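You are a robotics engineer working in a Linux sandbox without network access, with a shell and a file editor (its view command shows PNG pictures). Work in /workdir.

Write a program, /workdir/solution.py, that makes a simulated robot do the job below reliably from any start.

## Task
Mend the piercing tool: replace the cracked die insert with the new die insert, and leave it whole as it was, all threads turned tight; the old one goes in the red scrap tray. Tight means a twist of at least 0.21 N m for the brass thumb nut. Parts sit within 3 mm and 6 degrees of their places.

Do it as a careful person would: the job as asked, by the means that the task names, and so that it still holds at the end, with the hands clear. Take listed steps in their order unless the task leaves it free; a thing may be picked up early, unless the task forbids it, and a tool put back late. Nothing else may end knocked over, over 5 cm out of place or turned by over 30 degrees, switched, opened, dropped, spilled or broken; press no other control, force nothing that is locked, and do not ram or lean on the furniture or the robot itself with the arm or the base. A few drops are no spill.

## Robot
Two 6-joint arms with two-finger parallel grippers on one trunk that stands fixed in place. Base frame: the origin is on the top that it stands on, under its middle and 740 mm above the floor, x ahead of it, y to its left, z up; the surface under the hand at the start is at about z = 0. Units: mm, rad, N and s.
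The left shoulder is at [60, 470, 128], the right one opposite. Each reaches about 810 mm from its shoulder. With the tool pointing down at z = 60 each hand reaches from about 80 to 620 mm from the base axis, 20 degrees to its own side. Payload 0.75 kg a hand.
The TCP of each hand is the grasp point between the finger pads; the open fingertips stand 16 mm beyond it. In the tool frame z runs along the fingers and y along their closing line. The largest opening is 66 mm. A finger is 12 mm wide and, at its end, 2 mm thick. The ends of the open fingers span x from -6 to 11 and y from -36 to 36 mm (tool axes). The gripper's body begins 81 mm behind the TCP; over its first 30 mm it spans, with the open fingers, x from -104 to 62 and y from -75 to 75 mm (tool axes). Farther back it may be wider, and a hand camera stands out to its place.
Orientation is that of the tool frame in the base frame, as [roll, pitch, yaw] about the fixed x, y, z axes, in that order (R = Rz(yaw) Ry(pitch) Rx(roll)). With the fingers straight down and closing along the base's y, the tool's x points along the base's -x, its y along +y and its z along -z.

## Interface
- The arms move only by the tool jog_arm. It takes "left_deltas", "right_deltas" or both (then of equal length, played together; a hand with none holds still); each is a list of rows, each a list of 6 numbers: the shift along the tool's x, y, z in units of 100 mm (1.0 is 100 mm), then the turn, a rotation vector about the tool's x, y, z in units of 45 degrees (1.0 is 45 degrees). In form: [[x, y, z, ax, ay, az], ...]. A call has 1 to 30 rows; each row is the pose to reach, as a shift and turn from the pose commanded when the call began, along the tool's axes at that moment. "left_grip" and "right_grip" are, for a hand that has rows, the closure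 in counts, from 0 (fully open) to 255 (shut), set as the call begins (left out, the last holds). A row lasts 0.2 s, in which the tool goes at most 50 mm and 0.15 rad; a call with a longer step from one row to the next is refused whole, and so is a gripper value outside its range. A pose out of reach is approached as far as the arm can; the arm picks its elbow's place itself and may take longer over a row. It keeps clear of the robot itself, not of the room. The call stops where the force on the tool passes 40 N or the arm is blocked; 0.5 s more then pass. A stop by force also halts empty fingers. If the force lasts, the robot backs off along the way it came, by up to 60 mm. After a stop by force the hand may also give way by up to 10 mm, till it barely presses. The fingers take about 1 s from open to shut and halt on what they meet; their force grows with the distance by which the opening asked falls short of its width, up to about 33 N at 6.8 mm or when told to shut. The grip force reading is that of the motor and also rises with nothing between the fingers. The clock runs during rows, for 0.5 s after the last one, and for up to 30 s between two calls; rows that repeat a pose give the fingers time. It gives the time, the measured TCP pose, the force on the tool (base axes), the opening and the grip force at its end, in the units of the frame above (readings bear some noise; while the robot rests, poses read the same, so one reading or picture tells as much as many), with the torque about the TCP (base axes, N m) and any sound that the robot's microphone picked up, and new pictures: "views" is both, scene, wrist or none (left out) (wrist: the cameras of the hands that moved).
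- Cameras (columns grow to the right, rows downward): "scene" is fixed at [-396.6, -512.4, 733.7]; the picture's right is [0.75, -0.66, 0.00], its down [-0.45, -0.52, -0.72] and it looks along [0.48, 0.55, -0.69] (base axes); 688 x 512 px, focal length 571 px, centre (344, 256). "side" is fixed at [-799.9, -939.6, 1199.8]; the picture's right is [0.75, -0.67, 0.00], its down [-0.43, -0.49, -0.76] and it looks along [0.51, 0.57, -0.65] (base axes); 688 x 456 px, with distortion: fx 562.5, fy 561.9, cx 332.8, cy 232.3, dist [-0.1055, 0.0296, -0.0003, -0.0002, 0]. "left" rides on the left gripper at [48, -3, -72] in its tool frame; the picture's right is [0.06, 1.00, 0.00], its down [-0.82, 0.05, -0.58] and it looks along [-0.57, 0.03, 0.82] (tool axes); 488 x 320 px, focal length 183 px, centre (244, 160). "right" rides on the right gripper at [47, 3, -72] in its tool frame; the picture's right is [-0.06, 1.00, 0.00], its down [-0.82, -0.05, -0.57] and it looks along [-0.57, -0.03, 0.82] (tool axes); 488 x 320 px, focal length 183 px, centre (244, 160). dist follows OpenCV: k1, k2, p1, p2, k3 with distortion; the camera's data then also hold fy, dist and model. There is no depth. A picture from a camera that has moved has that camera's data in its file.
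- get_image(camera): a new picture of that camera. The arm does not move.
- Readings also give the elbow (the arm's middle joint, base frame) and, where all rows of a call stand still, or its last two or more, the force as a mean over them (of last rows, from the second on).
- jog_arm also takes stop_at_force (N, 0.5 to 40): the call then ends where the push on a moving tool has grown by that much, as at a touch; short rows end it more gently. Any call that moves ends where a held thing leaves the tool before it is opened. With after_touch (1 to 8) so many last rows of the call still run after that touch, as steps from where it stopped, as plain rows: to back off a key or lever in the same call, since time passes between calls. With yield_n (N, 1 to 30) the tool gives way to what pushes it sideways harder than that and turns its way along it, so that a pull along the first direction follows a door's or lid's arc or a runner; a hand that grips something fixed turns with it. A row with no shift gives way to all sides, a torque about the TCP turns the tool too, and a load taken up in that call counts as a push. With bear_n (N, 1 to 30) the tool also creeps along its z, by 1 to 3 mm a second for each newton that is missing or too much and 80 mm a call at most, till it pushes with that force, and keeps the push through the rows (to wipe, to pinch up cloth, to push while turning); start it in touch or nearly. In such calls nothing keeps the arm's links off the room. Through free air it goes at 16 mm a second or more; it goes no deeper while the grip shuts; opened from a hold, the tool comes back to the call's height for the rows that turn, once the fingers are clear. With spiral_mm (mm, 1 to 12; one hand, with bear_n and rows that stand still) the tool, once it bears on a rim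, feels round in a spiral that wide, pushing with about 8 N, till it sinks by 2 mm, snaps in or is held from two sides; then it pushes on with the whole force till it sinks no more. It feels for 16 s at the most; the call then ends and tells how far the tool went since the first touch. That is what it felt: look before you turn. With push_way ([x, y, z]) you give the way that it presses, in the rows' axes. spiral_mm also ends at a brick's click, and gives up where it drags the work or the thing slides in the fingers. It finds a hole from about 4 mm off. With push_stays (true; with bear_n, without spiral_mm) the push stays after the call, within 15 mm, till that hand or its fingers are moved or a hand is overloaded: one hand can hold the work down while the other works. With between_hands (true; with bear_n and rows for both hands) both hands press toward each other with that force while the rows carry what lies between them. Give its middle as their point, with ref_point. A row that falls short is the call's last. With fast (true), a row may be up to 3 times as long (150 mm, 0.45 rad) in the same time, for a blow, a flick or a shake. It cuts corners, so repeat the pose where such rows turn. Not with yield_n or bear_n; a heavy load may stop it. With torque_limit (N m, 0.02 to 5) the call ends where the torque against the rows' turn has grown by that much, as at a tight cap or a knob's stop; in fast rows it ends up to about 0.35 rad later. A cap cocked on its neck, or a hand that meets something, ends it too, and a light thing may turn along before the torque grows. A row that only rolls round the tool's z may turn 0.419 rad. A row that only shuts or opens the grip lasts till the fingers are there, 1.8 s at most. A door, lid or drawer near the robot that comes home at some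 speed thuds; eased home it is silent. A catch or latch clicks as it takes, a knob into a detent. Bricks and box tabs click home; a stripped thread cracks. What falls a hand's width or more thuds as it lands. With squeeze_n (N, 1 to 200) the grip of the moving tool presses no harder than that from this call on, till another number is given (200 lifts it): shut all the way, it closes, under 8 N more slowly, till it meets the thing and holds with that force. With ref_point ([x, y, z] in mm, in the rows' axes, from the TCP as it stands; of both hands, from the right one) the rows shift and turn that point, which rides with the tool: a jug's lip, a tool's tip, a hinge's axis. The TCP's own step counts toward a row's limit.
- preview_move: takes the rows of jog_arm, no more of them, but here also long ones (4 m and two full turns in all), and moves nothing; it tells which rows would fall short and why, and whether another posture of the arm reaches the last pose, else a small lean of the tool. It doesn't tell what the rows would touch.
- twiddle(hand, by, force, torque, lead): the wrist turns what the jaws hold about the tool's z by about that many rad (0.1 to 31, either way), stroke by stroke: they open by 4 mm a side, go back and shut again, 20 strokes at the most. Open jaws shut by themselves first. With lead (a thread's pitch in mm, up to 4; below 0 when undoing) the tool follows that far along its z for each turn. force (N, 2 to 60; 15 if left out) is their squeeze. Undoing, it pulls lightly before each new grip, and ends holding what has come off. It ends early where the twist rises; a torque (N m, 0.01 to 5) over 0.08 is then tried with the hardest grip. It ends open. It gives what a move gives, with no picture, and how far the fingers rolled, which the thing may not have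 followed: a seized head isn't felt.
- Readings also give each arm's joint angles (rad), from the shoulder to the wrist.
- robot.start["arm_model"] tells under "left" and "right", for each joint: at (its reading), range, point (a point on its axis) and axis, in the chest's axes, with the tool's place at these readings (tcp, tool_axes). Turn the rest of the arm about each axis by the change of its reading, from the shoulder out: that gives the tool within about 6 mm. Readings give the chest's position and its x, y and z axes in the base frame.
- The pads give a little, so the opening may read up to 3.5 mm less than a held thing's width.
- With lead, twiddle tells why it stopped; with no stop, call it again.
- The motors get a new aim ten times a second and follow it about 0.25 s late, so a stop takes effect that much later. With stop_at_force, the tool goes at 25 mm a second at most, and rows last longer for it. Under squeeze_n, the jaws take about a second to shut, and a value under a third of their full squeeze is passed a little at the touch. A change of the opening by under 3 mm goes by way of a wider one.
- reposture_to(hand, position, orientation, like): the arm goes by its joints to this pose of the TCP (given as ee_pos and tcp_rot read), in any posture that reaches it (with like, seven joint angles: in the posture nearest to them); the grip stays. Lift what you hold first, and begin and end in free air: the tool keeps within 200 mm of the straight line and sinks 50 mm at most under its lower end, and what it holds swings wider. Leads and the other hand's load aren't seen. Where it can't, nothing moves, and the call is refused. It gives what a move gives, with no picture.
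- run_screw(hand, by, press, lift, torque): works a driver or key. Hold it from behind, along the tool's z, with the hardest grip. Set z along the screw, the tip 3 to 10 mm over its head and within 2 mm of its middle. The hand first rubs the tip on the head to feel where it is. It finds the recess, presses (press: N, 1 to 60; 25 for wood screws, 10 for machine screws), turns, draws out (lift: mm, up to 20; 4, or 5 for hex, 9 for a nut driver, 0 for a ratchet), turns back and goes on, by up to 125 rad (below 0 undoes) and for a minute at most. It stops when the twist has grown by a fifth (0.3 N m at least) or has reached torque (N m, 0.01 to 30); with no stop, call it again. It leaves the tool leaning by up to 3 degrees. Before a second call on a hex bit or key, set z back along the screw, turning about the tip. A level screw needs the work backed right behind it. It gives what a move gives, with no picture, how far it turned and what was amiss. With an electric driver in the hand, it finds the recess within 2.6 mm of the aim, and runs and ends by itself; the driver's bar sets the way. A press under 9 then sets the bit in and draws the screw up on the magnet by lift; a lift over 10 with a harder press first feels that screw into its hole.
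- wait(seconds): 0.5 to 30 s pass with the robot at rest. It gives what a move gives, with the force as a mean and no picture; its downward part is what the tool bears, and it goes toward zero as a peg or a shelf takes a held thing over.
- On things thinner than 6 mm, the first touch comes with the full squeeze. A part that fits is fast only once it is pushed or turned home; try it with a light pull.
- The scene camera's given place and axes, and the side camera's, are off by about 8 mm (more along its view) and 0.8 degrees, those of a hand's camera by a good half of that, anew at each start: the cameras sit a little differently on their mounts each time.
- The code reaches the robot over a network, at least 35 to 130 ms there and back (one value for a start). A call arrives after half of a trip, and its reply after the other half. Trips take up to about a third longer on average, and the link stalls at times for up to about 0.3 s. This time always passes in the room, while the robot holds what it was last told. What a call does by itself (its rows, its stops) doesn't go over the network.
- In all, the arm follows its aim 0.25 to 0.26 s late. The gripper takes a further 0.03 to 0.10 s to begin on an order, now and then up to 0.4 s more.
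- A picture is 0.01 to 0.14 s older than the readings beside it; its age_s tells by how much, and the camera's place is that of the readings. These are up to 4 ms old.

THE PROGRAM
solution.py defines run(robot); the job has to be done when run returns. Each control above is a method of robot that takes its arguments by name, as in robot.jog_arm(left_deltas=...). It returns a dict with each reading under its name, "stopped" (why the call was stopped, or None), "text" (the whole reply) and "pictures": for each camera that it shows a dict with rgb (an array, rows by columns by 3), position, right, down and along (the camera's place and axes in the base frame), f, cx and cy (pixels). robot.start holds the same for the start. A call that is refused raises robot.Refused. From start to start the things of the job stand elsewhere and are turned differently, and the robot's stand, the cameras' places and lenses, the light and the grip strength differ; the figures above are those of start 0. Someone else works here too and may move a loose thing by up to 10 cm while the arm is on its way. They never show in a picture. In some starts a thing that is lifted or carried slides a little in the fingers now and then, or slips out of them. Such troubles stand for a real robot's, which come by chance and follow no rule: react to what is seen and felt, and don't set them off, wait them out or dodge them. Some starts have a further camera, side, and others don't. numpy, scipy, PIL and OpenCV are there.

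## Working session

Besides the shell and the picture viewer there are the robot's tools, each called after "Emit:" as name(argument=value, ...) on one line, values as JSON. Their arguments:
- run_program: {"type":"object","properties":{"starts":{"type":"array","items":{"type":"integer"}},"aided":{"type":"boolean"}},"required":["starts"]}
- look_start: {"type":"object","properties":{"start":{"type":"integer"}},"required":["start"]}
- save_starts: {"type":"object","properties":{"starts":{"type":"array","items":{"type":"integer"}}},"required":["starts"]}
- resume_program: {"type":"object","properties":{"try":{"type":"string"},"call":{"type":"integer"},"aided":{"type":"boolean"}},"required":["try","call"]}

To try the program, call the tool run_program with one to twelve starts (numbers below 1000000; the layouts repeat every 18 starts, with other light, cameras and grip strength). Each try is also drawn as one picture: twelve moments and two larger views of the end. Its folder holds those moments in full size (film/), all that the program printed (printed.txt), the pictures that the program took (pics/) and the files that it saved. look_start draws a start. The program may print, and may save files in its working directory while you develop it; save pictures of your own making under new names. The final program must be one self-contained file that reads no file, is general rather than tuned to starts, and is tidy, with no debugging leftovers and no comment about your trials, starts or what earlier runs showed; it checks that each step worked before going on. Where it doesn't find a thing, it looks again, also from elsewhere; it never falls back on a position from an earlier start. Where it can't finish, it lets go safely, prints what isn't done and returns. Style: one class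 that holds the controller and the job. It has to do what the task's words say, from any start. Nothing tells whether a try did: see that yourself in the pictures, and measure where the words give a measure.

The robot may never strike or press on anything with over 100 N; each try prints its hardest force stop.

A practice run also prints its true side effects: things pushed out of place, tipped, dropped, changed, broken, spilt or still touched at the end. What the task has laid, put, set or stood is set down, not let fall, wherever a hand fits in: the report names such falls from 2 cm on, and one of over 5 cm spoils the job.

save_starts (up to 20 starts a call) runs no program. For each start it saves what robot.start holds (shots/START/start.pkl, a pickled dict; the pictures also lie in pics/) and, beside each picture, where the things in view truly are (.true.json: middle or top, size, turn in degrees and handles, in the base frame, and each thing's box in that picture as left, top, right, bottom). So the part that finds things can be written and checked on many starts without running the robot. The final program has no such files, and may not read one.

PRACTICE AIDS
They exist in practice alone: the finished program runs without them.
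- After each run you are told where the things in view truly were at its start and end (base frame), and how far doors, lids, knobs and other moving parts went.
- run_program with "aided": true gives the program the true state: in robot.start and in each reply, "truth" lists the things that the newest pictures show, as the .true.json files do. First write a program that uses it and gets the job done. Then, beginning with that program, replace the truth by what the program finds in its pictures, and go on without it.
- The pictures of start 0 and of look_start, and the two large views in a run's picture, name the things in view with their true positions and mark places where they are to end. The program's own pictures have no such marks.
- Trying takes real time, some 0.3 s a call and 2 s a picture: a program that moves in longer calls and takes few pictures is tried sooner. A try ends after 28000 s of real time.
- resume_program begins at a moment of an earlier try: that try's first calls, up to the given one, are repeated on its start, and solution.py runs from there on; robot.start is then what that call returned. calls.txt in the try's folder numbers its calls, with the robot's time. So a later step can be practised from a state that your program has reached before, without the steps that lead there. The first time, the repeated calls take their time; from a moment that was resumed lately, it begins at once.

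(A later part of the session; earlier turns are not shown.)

View /workdir/v/sc1.png

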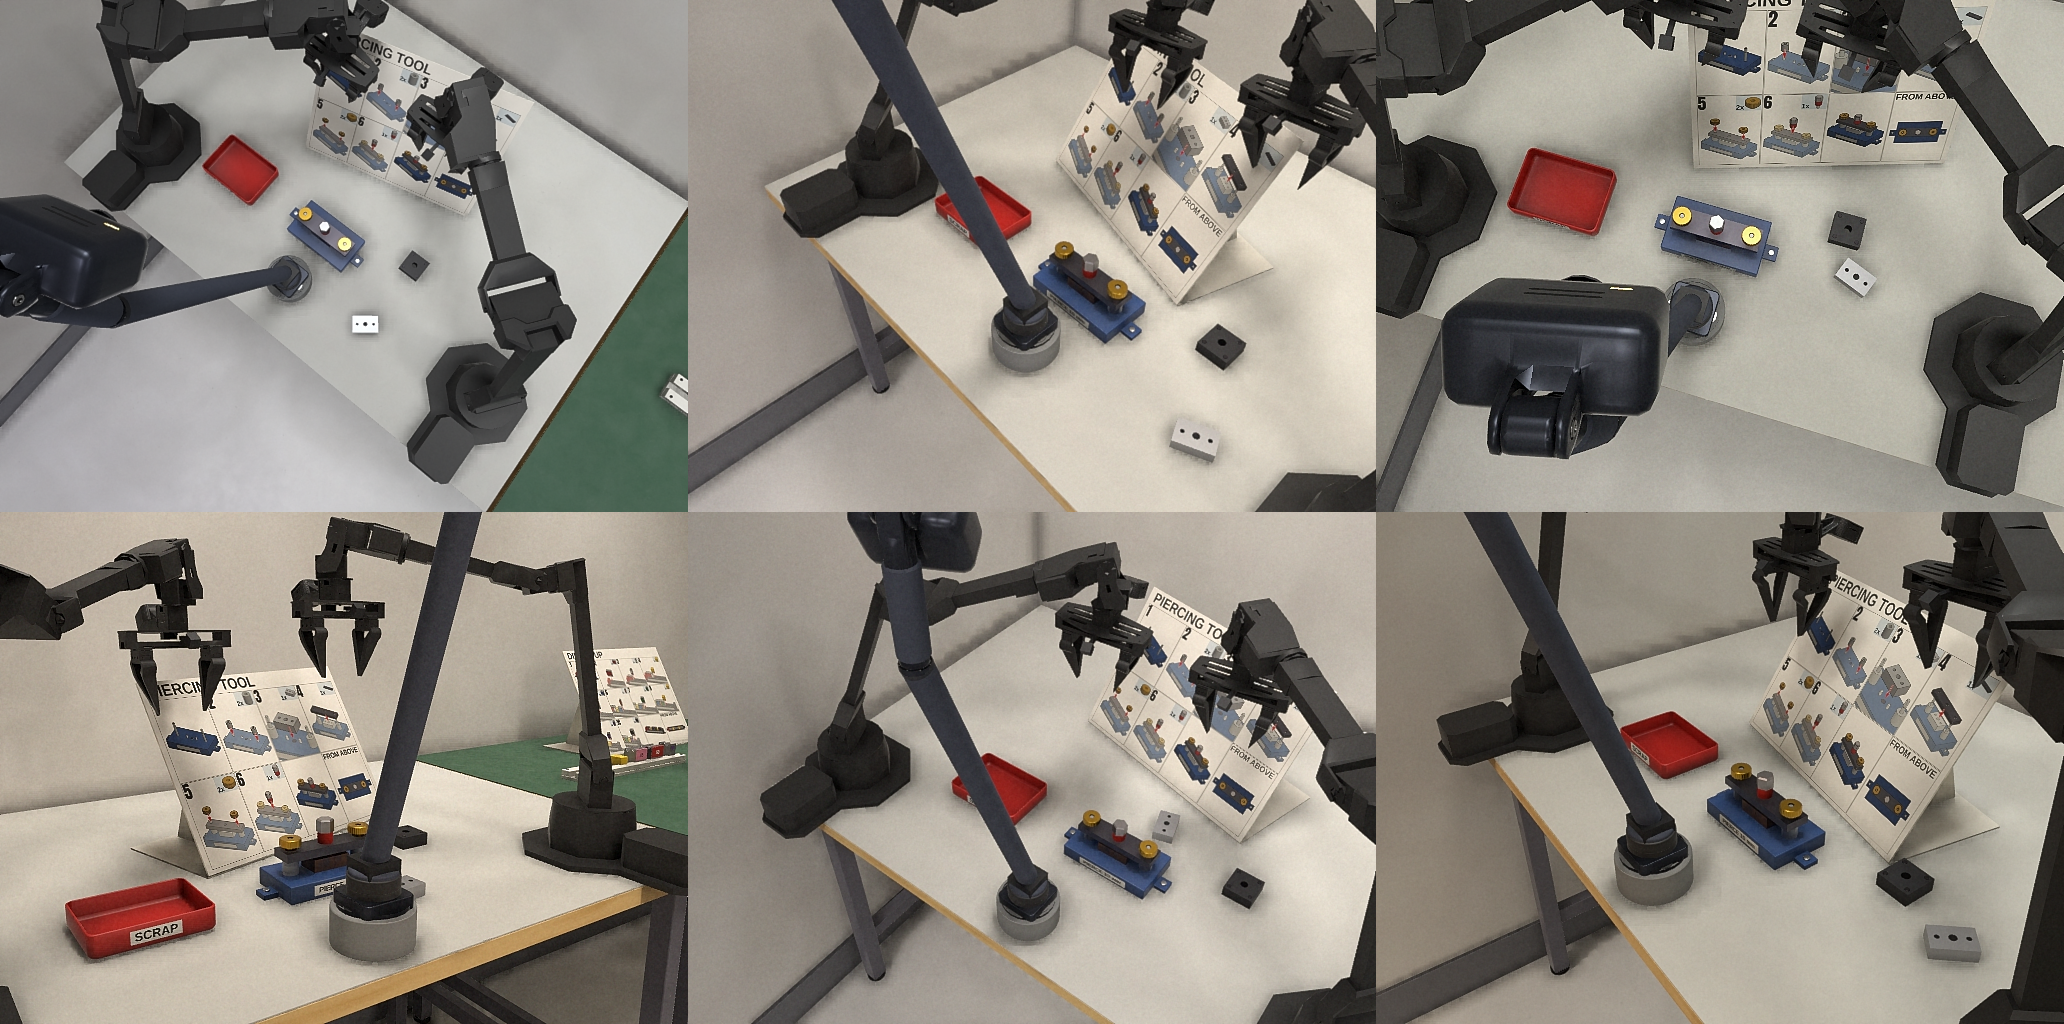

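View /workdir/v/sc2.png

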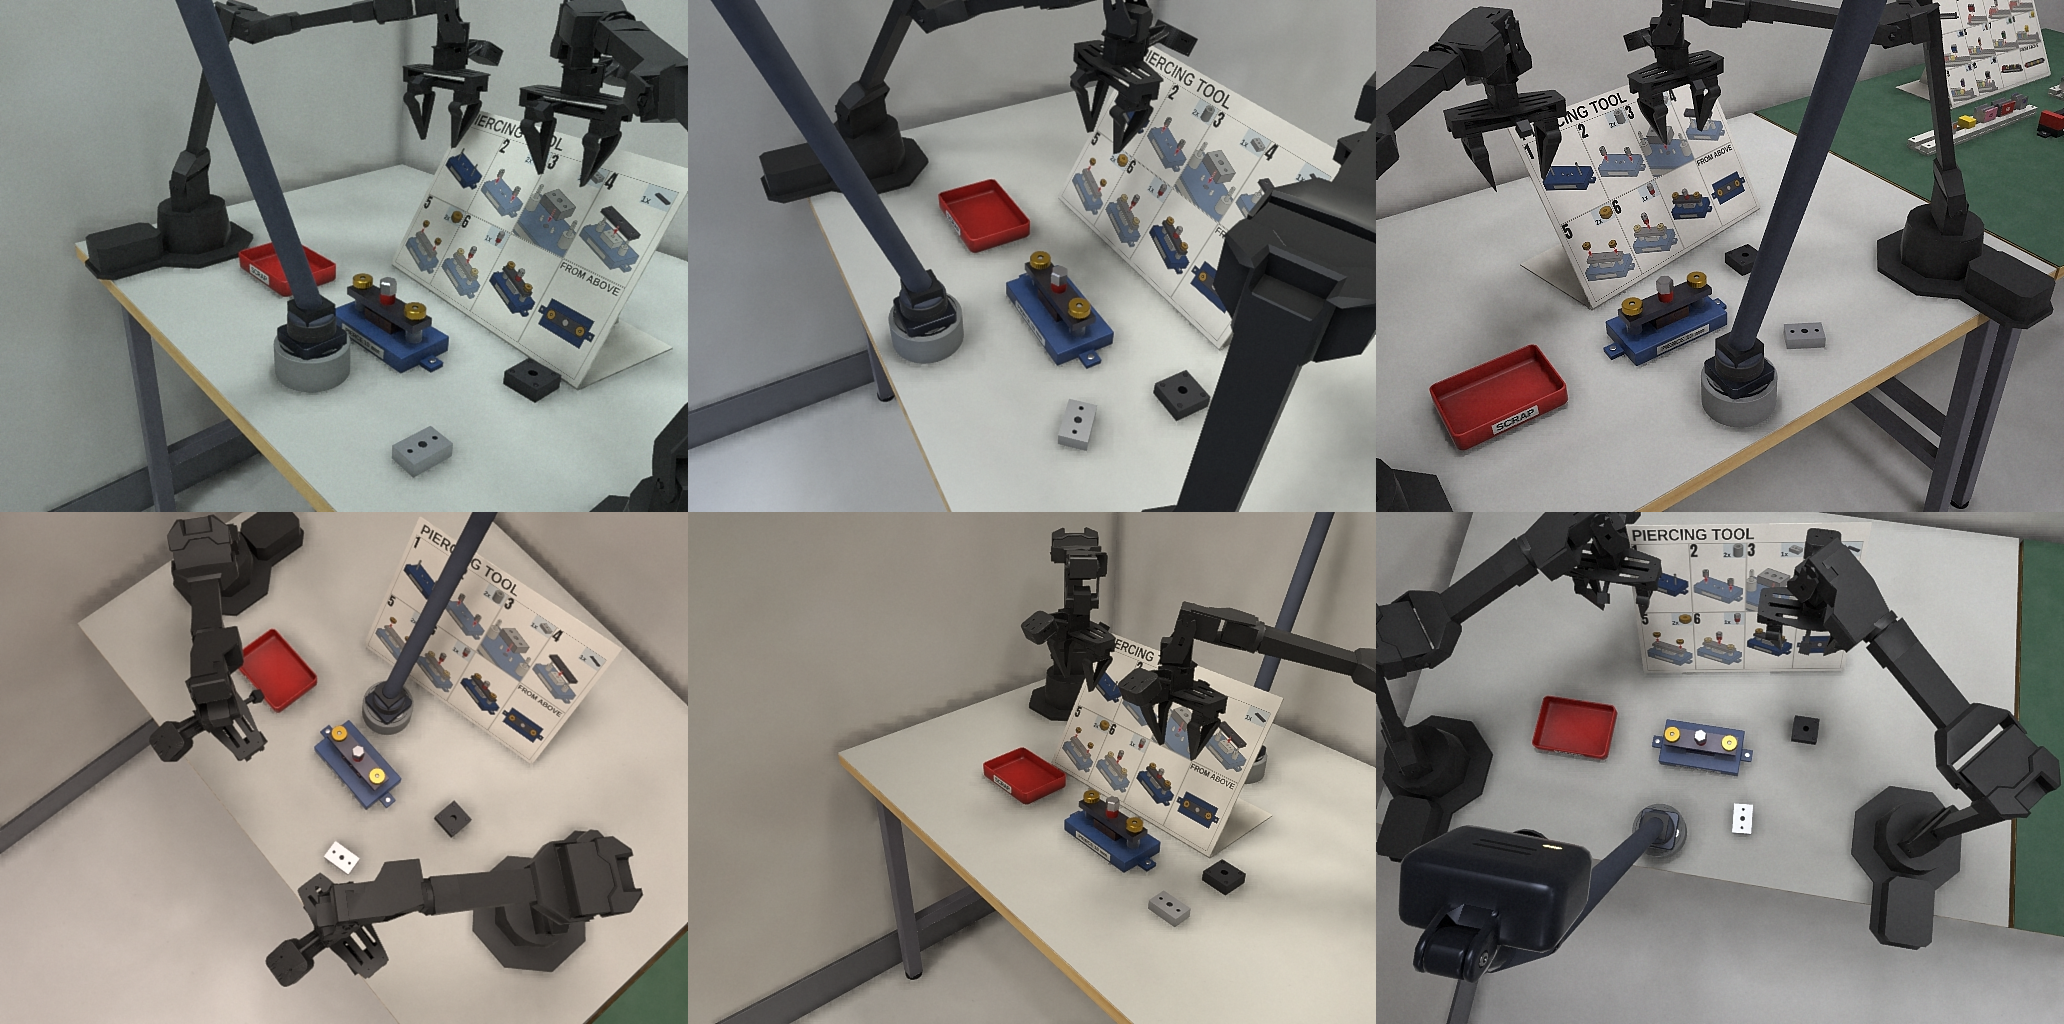

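```bash
cd /workdir; python3 -c "
import cv2,numpy as np
def c(s,x0,y0,x1,y1,k): 
    return cv2.resize(cv2.imread(f'shots/{s}/pics/000_scene.png')[y0:y1,x0:x1],None,fx=k,fy=k,interpolation=cv2.INTER_CUBIC)
cv2.imwrite('v/a.png',c(12,320,100,688,420,4))
cv2.imwrite('v/b.png',np.hstack([c(13,300,230,540,460,4),c(14,220,230,460,460,4)]))
"
```

```text
(no output)
```

View /workdir/v/a.png

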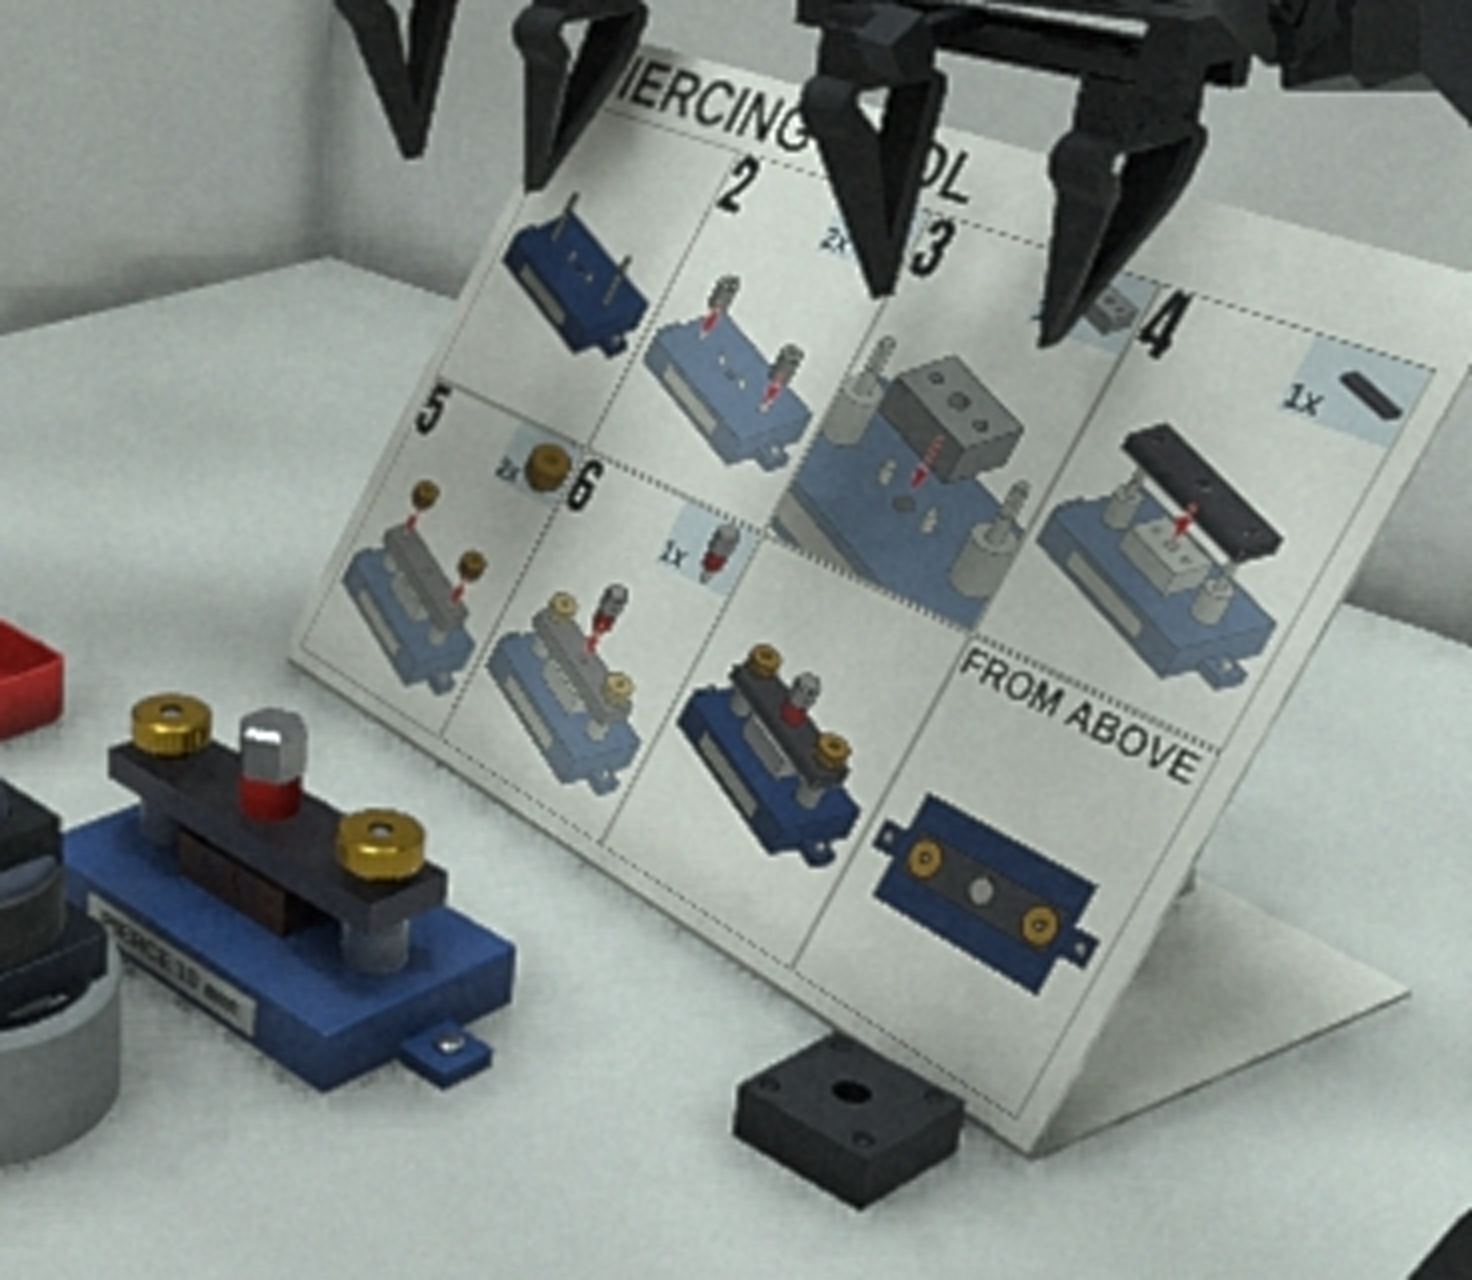

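View /workdir/v/b.png

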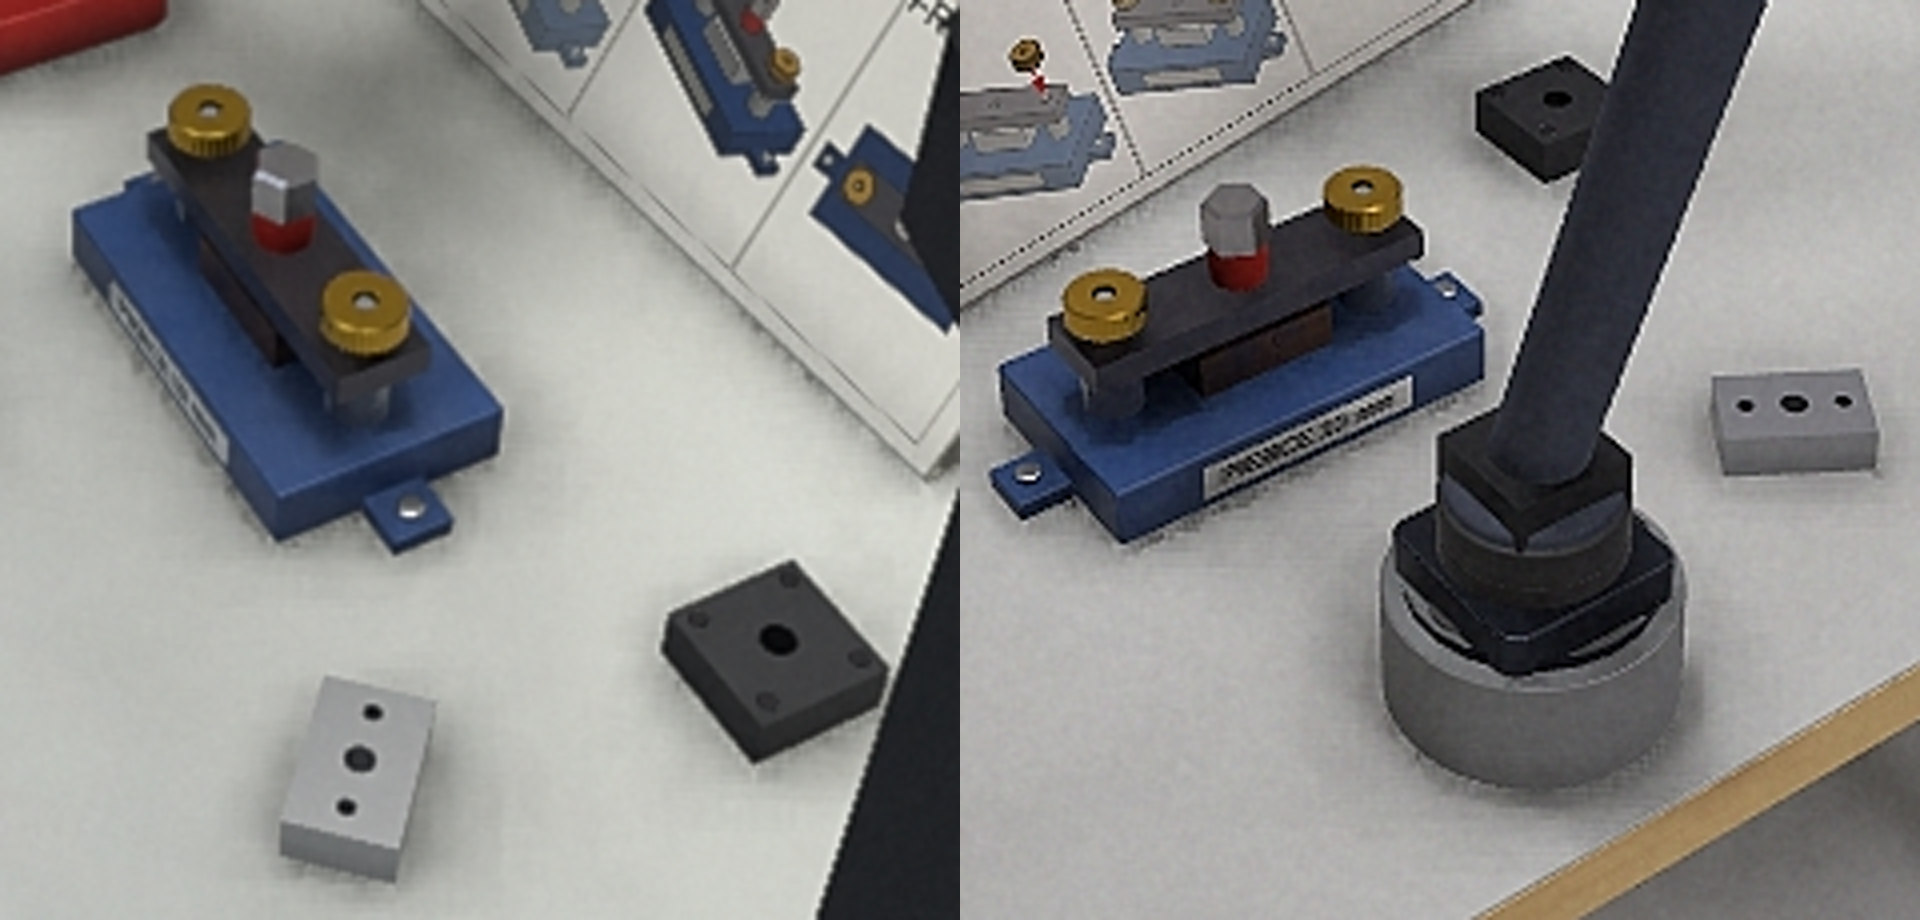

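Emit:
look_start(start=13)

```text
t: 0.0
left_ee_pos: [289.6, 22.3, 241.8]
left_tcp_rot: [3.129, -0.005, 3.14]
left_contact_force: [-1.2, 2.7, -2.1]
left_moment: [-0.06, -0.04, -0.03]
left_opening: 66.0
left_finger_force: 0.0
left_joint angles: [1.098, 0.634, 0.0, 0.571, 0.0, 1.951, 1.094]
left_elbow: [163.0, 268.9, 334.0]
right_ee_pos: [414.5, -316.4, 243.8]
right_tcp_rot: [-3.136, -0.01, 3.142]
right_contact_force: [0.3, 0.2, 0.1]
right_moment: [0.0, 0.01, -0.01]
right_opening: 66.0
right_finger_force: 0.1
right_joint angles: [0.41, 0.101, 0.0, 1.393, 0.0, 1.66, 0.408]
right_elbow: [141.8, -434.1, 420.0]
chest position: [0.0, -0.1, 128.0]
chest axes: [[1.0, -0.0004, 0.0], [0.0004, 1.0, 0.0], [0.0, 0.0, 1.0]]
pictures: runs/002_start13/pics/000_scene.png, runs/002_start13/pics/000_right.png, runs/002_start13/pics/000_left.png, runs/002_start13/pics/000_side.png
```

View /workdir/runs/002_start13/pics/000_scene.png

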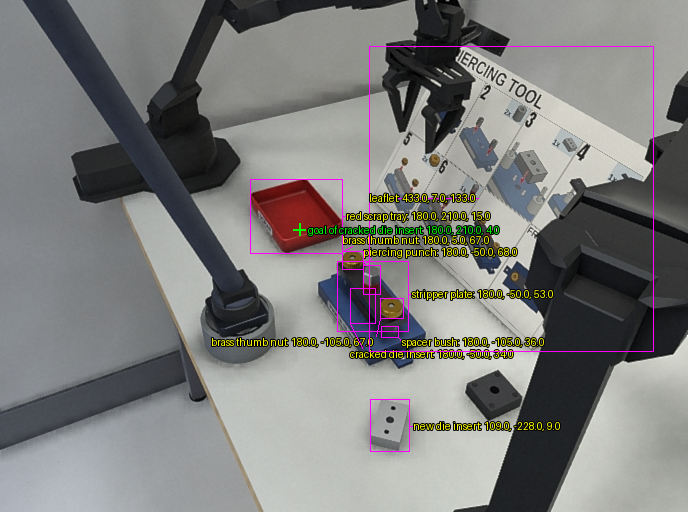

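Emit:
save_starts(starts=[18,19,20,21,22,23,24,25,26,27,28,29,30,31,32,33,34,35])

```text
shots/18: start.pkl, pics/000_scene.true.json, pics/000_right.true.json, pics/000_left.true.json, pics/000_side.true.json
shots/19: start.pkl, pics/000_scene.true.json, pics/000_right.true.json, pics/000_left.true.json, pics/000_side.true.json
shots/20: start.pkl, pics/000_scene.true.json, pics/000_right.true.json, pics/000_left.true.json, pics/000_side.true.json
shots/21: start.pkl, pics/000_scene.true.json, pics/000_right.true.json, pics/000_left.true.json, pics/000_side.true.json
shots/22: start.pkl, pics/000_scene.true.json, pics/000_right.true.json, pics/000_left.true.json, pics/000_side.true.json
shots/23: start.pkl, pics/000_scene.true.json, pics/000_right.true.json, pics/000_left.true.json, pics/000_side.true.json
shots/24: start.pkl, pics/000_scene.true.json, pics/000_right.true.json, pics/000_left.true.json, pics/000_side.true.json
shots/25: start.pkl, pics/000_scene.true.json, pics/000_right.true.json, pics/000_left.true.json, pics/000_side.true.json
shots/26: start.pkl, pics/000_scene.true.json, pics/000_right.true.json, pics/000_left.true.json, pics/000_side.true.json
shots/27: start.pkl, pics/000_scene.true.json, pics/000_right.true.json, pics/000_left.true.json, pics/000_side.true.json
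shots/28: start.pkl, pics/000_scene.true.json, pics/000_right.true.json, pics/000_left.true.json, pics/000_side.true.json
shots/29: start.pkl, pics/000_scene.true.json, pics/000_right.true.json, pics/000_left.true.json, pics/000_side.true.json
shots/30: start.pkl, pics/000_scene.true.json, pics/000_right.true.json, pics/000_left.true.json, pics/000_side.true.json
shots/31: start.pkl, pics/000_scene.true.json, pics/000_right.true.json, pics/000_left.true.json, pics/000_side.true.json
shots/32: start.pkl, pics/000_scene.true.json, pics/000_right.true.json, pics/000_left.true.json, pics/000_side.true.json
shots/33: start.pkl, pics/000_scene.true.json, pics/000_right.true.json, pics/000_left.true.json, pics/000_side.true.json
shots/34: start.pkl, pics/000_scene.true.json, pics/000_right.true.json, pics/000_left.true.json, pics/000_side.true.json
shots/35: start.pkl, pics/000_scene.true.json, pics/000_right.true.json, pics/000_left.true.json, pics/000_side.true.json
```

```bash
cd /workdir; cat > dump.py <<'E'
import json,glob,pickle
for s in range(18,36):
    th={}
    for f in sorted(glob.glob(f'shots/{s}/pics/*.true.json')):
        for t in json.load(open(f))['things']:
            if 'centre' not in t: 
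                continue
            th[(t['name'],tuple(t['centre']))]=t
    d=pickle.load(open(f'shots/{s}/start.pkl','rb'))
    print('START',s,len(d['pictures']),d['left_ee_pos'],d['pictures']['scene']['position'],d['pictures']['scene']['f'], d['pictures']['side']['position'],d['pictures']['left']['f'], '; '.join(f"{t['name'][:4]} {[int(x) for x in t['centre']]} {int(t['yaw'])}" for k,t in sorted(th.items()) if t['name'][:3] in ('new','lea','cra')))
E
python3 dump.py;  python3 -c "
import cv2,numpy as np
ims=[cv2.resize(cv2.imread(f'shots/{s}/pics/000_side.png'),(516,342),interpolation=cv2.INTER_AREA) for s in [1,2,5,8,9,11,13,14,15,16,17,34]]
cv2.imwrite(f'v/a.png',np.vstack([np.hstack(ims[i:i+4]) for i in (0,4,8)]))
"
```

```text
START 18 4 [277.3, 85.9, 292.8] [-367.4 -479.7  784.9] 562.5 [-745.6 -878.7 1295.1] 182.9 crac [130, 0, 34] -90; leaf [428, 74, 133] -107; new  [9, -334, 9] -44
START 19 4 [348.9, 290.5, 270.8] [-307.4  329.   738.9] 560.8 [286.2 534.7 784. ] 182.9 crac [120, 50, 34] 90; new  [217, 155, 9] -34
START 20 4 [342.2, 93.8, 241.9] [-410.8 -438.5  682.7] 619.6 [-891.6 -817.2 1116.2] 182.9 crac [180, -50, 34] -90; leaf [436, -137, 133] -106; new  [96, -181, 9] 156
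START 21 4 [336.7, 111.9, 242.3] [-387.6 -495.5  739.9] 613.1 [-503.3  510.7  608. ] 182.9 crac [130, 0, 34] -90; leaf [394, 80, 133] -88; new  [23, -293, 9] 58
START 22 4 [334.0, 118.3, 243.2] [-486.4  371.4  692.6] 634.3 [ 269.  -755.2  661.1] 182.9 crac [130, 0, 34] -90; leaf [424, -119, 133] -76; new  [116, -321, 9] -167
START 23 4 [288.7, 33.8, 242.3] [-350.9 -594.4  607.6] 688.8 [  260.  -1014.7   777.5] 182.9 crac [180, -50, 34] -90; leaf [440, -84, 133] -85; new  [40, -213, 9] -140
START 24 4 [319.3, 154.3, 242.8] [-453.5  513.4  675.6] 679.7 [-169.4 -623.5  675.1] 182.9 crac [130, 0, 34] -90; leaf [417, 0, 133] -77; new  [27, -194, 9] -52
START 25 4 [338.5, 104.5, 242.4] [-546.1 -286.3  635.1] 643.3 [-800.3 -976.7 1037.2] 182.9 crac [130, 0, 34] -90; leaf [374, 66, 133] -107; new  [54, -264, 9] -65
START 26 4 [328.3, 133.4, 243.6] [-554.2  490.5  348.4] 703.4 [-210.9 -738.  1055.1] 182.9 crac [130, 0, 34] -90; leaf [390, -100, 133] -72; new  [128, -231, 9] 68
START 27 4 [279.2, 81.0, 291.1] [  67.8  -40.5 1041.8] 535.3 [-449.2  358.6  735.3] 182.9 crac [180, -50, 34] -90; leaf [426, -94, 133] -74; new  [82, -107, 9] 96
START 28 4 [339.6, 102.2, 242.5] [  5.4 -14.  947.9] 680.0 [-404.  -618.1  872.3] 182.9 crac [180, -50, 34] -90; leaf [491, -27, 133] -106; new  [292, -82, 9] 16
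START 29 4 [339.0, 103.5, 242.2] [-428.6 -558.1  452.5] 673.4 [-146.   492.1  807.2] 182.9 crac [180, 0, 34] -90; leaf [399, 28, 133] -101; new  [216, -300, 9] 139
START 30 4 [332.2, 123.7, 243.5] [-394.5 -745.9  920.6] 703.4 [-316.1  494.7  777.3] 182.9 crac [130, 0, 34] -90; leaf [360, -47, 133] -98; new  [-1, -207, 9] -2
START 31 4 [345.6, 80.1, 242.1] [-258.4 -901.2  979.4] 703.4 [-306.7  455.3  755.9] 182.9 crac [180, -50, 34] -90; leaf [433, 7, 133] -87; new  [109, -228, 9] 47
START 32 4 [313.4, 165.4, 243.5] [-428.4  354.2  839.6] 702.7 [ -70.2 -804.3 1094.4] 182.9 crac [180, 0, 34] -90; leaf [428, -112, 133] -77; new  [41, -150, 9] -122
START 33 4 [326.6, 262.2, 244.2] [-340.5 -450.6  702.6] 603.1 [ 597.8  768.3 1017.7] 182.9 crac [120, 50, 34] 90; new  [261, 173, 9] 104
START 34 4 [319.4, 153.3, 243.3] [756.6 578.8 619.2] 657.3 [ 912.4 -509.6  708.9] 182.9 crac [370, 0, 34] 90; leaf [184, -66, 133] 92; new  [426, 193, 9] -88
START 35 4 [288.1, 35.0, 242.1] [-499.8  437.1  658.7] 703.4 [ 258.6 -995.   846.2] 182.9 crac [180, -50, 34] -90; leaf [454, -92, 133] -80; new  [50, -152, 9] -175
```

View /workdir/v/a.png

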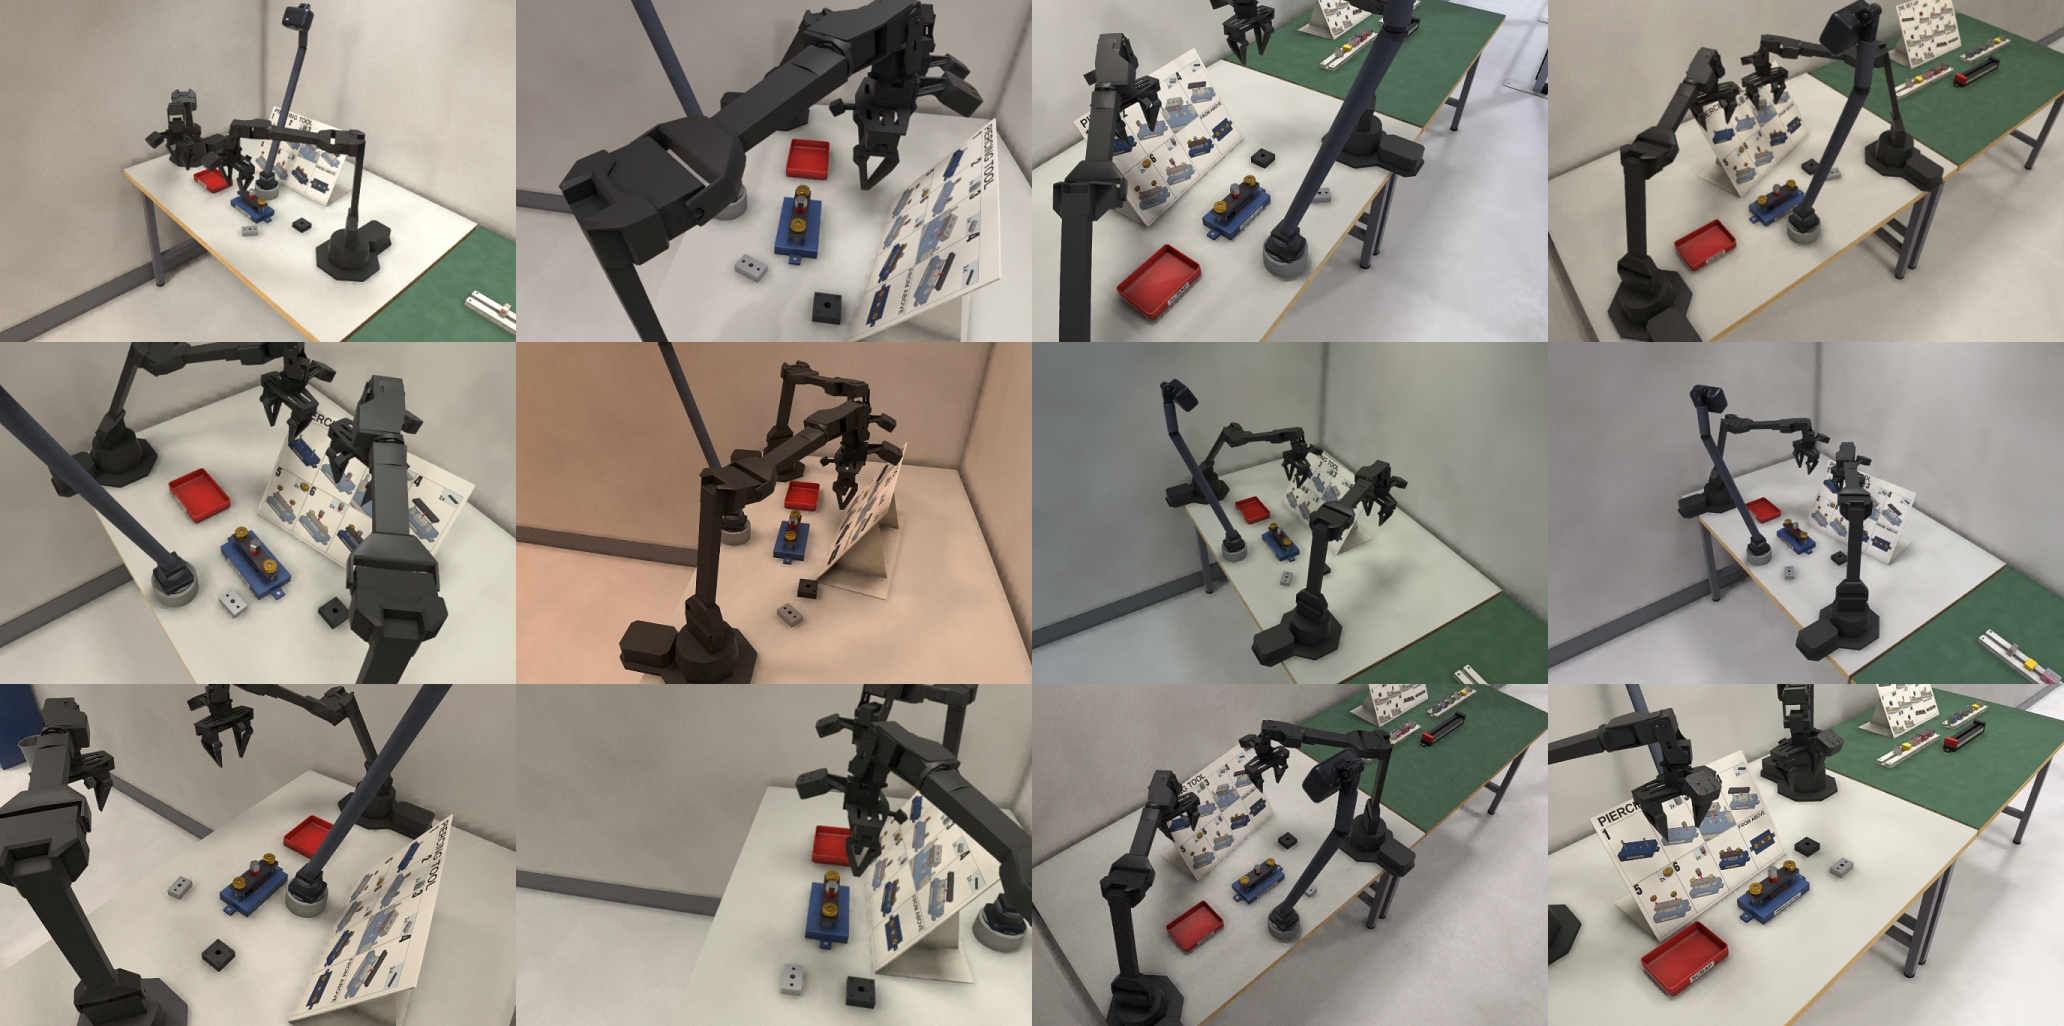

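```bash
cd /workdir; cat > devlib.py <<'E'
import numpy as np, pickle, os, sys, time
from scipy.spatial.transform import Rotation as Rot
np.set_printoptions(precision=2, suppress=True, linewidth=200)
def down(yaw_deg=0.0, tilt_deg=0.0):
    return Rot.from_euler('z',yaw_deg,degrees=True).as_matrix()@np.diag([-1.,1,-1])@Rot.from_euler('y',tilt_deg,degrees=True).as_matrix()
class Dev:
    def __init__(s,robot):
        s.r=robot; s.last=robot.start; s.n=0; s.log=[]
    def pose(s,h):
        return np.array(s.last[h+'_ee_pos'],float), Rot.from_euler('xyz',s.last[h+'_tcp_rot']).as_matrix()
    def note(s,r,h,tag=''):
        s.last=r
        extra=[l for l in r['text'].split('\n') if not l.startswith(('left_','right_','chest','t:','truth'))]
        print(f"{tag} t={r['t']:.1f} p={r[h+'_ee_pos']} r={r[h+'_tcp_rot']} F={r[h+'_contact_force']} M={r[h+'_moment']} o={r[h+'_opening']} g={r[h+'_finger_force']}", r['stopped'] or '', extra or '')
        return r
    def rows(s,h,dp,dR=None,step=30,astep=0.12,hold=0):
        p,R=s.pose(h)
        d=R.T@np.array(dp,float); w=np.zeros(3) if dR is None else R.T@Rot.from_matrix(dR).as_rotvec()
        n=int(max(1,np.ceil(np.linalg.norm(d)/step),np.ceil(np.linalg.norm(w)/astep)))
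        n=min(n,30-hold)
        rows=[[float(x) for x in np.r_[d/100,w/(np.pi/4)]*k/n] for k in range(1,n+1)]
        return rows+[rows[-1]]*hold
    def jog(s,h,dp,dR=None,grip=None,step=30,astep=0.12,hold=0,tag='jog',**kw):
        a={h+'_deltas':s.rows(h,dp,dR,step,astep,hold)}
        if grip is not None: a[h+'_grip']=int(grip)
        return s.note(s.r.jog_arm(**a,**kw),h,tag)
    def goto(s,h,P,R=None,n=2,tol=0.5,**kw):
        for i in range(n):
            p,R0=s.pose(h)
            if i and np.linalg.norm(np.array(P)-p)<tol: break
            s.jog(h,np.array(P)-p,None if R is None else R@R0.T,tag=f'goto{np.array(P,float)}',**kw)
    def shot(s,cam,name=None):
        r=s.r.get_image(camera=cam)
        s.n+=1
        d=dict(s.last); d.update(r)
        pickle.dump(d,open(f'{name or "s%02d"%s.n}.pkl','wb'))
        return r
    def truth(s,r=None,name=None):
        r=r or s.last
        return [t for t in r.get('truth',[]) if name is None or t['name']==name]
E
cat > exp1.py <<'E'
def run(robot):
    print(os.getcwd(), os.listdir('.'), os.path.exists('/workdir/devlib.py'), os.cpu_count(), sys.version)
    print([m for m in dir(robot) if not m.startswith('_')])
    d=Dev(robot)
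    print(str(robot.start.get('truth'))[:300])
    h='right'
    d.goto(h,[250,-150,260],down(0))
    d.goto(h,[180,-50,200],down(0),n=3)
    r=d.shot(h); print([k for k in r], r['text'][:600])
    d.goto(h,[180,-50,125],down(0),n=4)
    d.shot(h)
    d.goto(h,[180,-105,110],down(0),n=4)
    d.shot(h)
    d.goto(h,[180,-105,120],down(90),n=4)
    d.shot(h)
    d.shot('scene')
    d.goto(h,[180,-105,120],down(170),n=4)
    d.shot(h)
    d.goto(h,[180,-150,120],down(90),n=2)
    d.jog(h,[0,0,0],grip=255,hold=4)
    d.shot(h)
    d.jog(h,[0,0,0],grip=128,hold=4)
    d.shot(h)
    for i in range(6): d.jog(h,[0.5,0,0])
    for i in range(10): d.jog(h,[-0.5,0,0])
    for i in range(6): d.jog(h,[0,0,1])
    for i in range(10): d.jog(h,[0,0,-1])
    r=robot.preview_move(right_deltas=[[0,3,0,0,0,0]]); print({k:v for k,v in r.items() if k!='truth'})
E
cat devlib.py exp1.py > solution.py
```

```text
(no output)
```

Emit:
run_program(starts=[2], aided=true)

```text
start 2: the program ran to its end; ended at 58 s after 65 calls; force stops 4, the hardest at 40 N; side effects: none; picture: runs/004_start2/film.png
truly, at the start (base frame, mm): new die insert middle [96.0, -181.0, 9.0], turned 156.0 degrees; stripper plate middle [180.0, -50.0, 53.0], turned -90.0 degrees; piercing punch middle [180.0, -50.0, 68.0], turned -90.0 degrees; spacer bush middle [180.0, 5.0, 36.0], turned -90.0 degrees; spacer bush middle [180.0, -105.0, 36.0], turned -90.0 degrees; brass thumb nut middle [180.0, 5.0, 67.0], turned -90.0 degrees; brass thumb nut middle [180.0, -105.0, 67.0], turned -90.0 degrees; cracked die insert middle [180.0, -50.0, 34.0], turned -90.0 degrees; scrap tray top [180.0, 210.0, 4.0], turned -90.0 degrees; leaflet middle [436.0, -137.0, 133.0], turned -106.0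 degrees; red scrap tray middle [180.0, 210.0, 15.0], turned -90.0 degrees
truly, at the end (base frame, mm): new die insert middle [96.0, -181.0, 9.0], turned 156.0 degrees; stripper plate middle [180.0, -50.0, 53.0], turned -90.0 degrees; piercing punch middle [180.0, -50.0, 68.0], turned -76.0 degrees; spacer bush middle [180.0, 5.0, 36.0], turned -90.0 degrees; spacer bush middle [180.0, -105.0, 36.0], turned -90.0 degrees; brass thumb nut middle [180.0, 5.0, 67.0], turned -90.0 degrees; brass thumb nut middle [180.0, -105.0, 67.0], turned -90.0 degrees; cracked die insert middle [180.0, -50.0, 34.0], turned -90.0 degrees; scrap tray top [180.0, 210.0, 4.0], turned -90.0 degrees; leaflet middle [436.0, -137.0, 133.0], turned -106.0 degrees; red scrap tray middle [180.0, 210.0, 15.0], turned -90.0 degrees
.8, -0.9, -9.3] M=[0.28, -0.13, 0.0] o=32.9 g=0.2  ["right joints allow a turn about the tool's z of: [3.316, -2.618]", 'stops so far: 4, the hardest at 40 N']
jog t=51.1 p=[177.3, -154.8, 122.9] r=[3.136, -0.009, -1.576] F=[0.3, 0.9, -6.0] M=[-0.03, -0.02, 0.06] o=32.9 g=0.0  ["right joints allow a turn about the tool's z of: [3.316, -2.618]", 'stops so far: 4, the hardest at 40 N']
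jog t=51.9 p=[177.7, -154.2, 123.2] r=[3.138, -0.007, -1.576] F=[0.7, 2.9, -3.0] M=[-0.33, 0.07, 0.0] o=32.9 g=0.1  ["right joints allow a turn about the tool's z of: [3.316, -2.618]", 'stops so far: 4, the hardest at 40 N']
jog t=52.7 p=[177.9, -153.7, 123.3] r=[3.138, -0.003, -1.576] F=[1.0, 1.0, -3.0] M=[-0.35, 0.05, -0.01] o=32.9 g=0.1  ["right joints allow a turn about the tool's z of: [3.316, -2.618]", 'stops so far: 4, the hardest at 40 N']
jog t=53.4 p=[178.1, -153.2, 123.5] r=[3.14, 0.0, -1.576] F=[2.3, 7.3, -0.5] M=[-0.33, 0.1, -0.01] o=32.9 g=0.1  ["right joints allow a turn about the tool's z of: [3.316, -2.618]", 'stops so far: 4, the hardest at 40 N']
jog t=54.2 p=[178.3, -152.7, 123.5] r=[3.14, 0.001, -1.576] F=[3.9, 7.9, 0.7] M=[-0.3, 0.07, 0.05] o=32.9 g=0.0  ["right joints allow a turn about the tool's z of: [3.316, -2.618]", 'stops so far: 4, the hardest at 40 N']
jog t=55.0 p=[178.4, -152.0, 123.4] r=[3.141, 0.005, -1.576] F=[3.2, 9.4, 2.6] M=[-0.34, 0.07, 0.01] o=32.9 g=0.0  ["right joints allow a turn about the tool's z of: [3.316, -2.618]", 'stops so far: 4, the hardest at 40 N']
jog t=55.8 p=[178.4, -152.0, 123.3] r=[3.141, 0.005, -1.576] F=[3.9, 11.0, 3.1] M=[-0.3, 0.06, 0.04] o=32.9 g=0.0  ["right joints allow a turn about the tool's z of: [3.316, -2.618]", 'stops so far: 4, the hardest at 40 N']
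jog t=56.5 p=[178.4, -151.9, 122.7] r=[-3.142, 0.009, -1.576] F=[3.5, 10.0, 3.7] M=[-0.33, 0.07, 0.02] o=32.9 g=0.2  ["right joints allow a turn about the tool's z of: [3.316, -2.618]", 'stops so far: 4, the hardest at 40 N']
jog t=57.3 p=[178.6, -151.4, 122.6] r=[-3.14, 0.011, -1.576] F=[3.1, 6.9, 3.5] M=[-0.33, 0.08, 0.01] o=32.9 g=0.1  ["right joints allow a turn about the tool's z of: [3.316, -2.618]", 'stops so far: 4, the hardest at 40 N']
jog t=58.1 p=[178.5, -151.6, 122.2] r=[-3.14, 0.011, -1.576] F=[3.2, 9.3, 4.6] M=[-0.3, 0.07, 0.01] o=32.9 g=0.2  ["right joints allow a turn about the tool's z of: [3.316, -2.618]", 'stops so far: 4, the hardest at 40 N']
{'stopped': None, 'text': 'every row is in reach', 'every row is in reach': '', 'pictures': {}}
```

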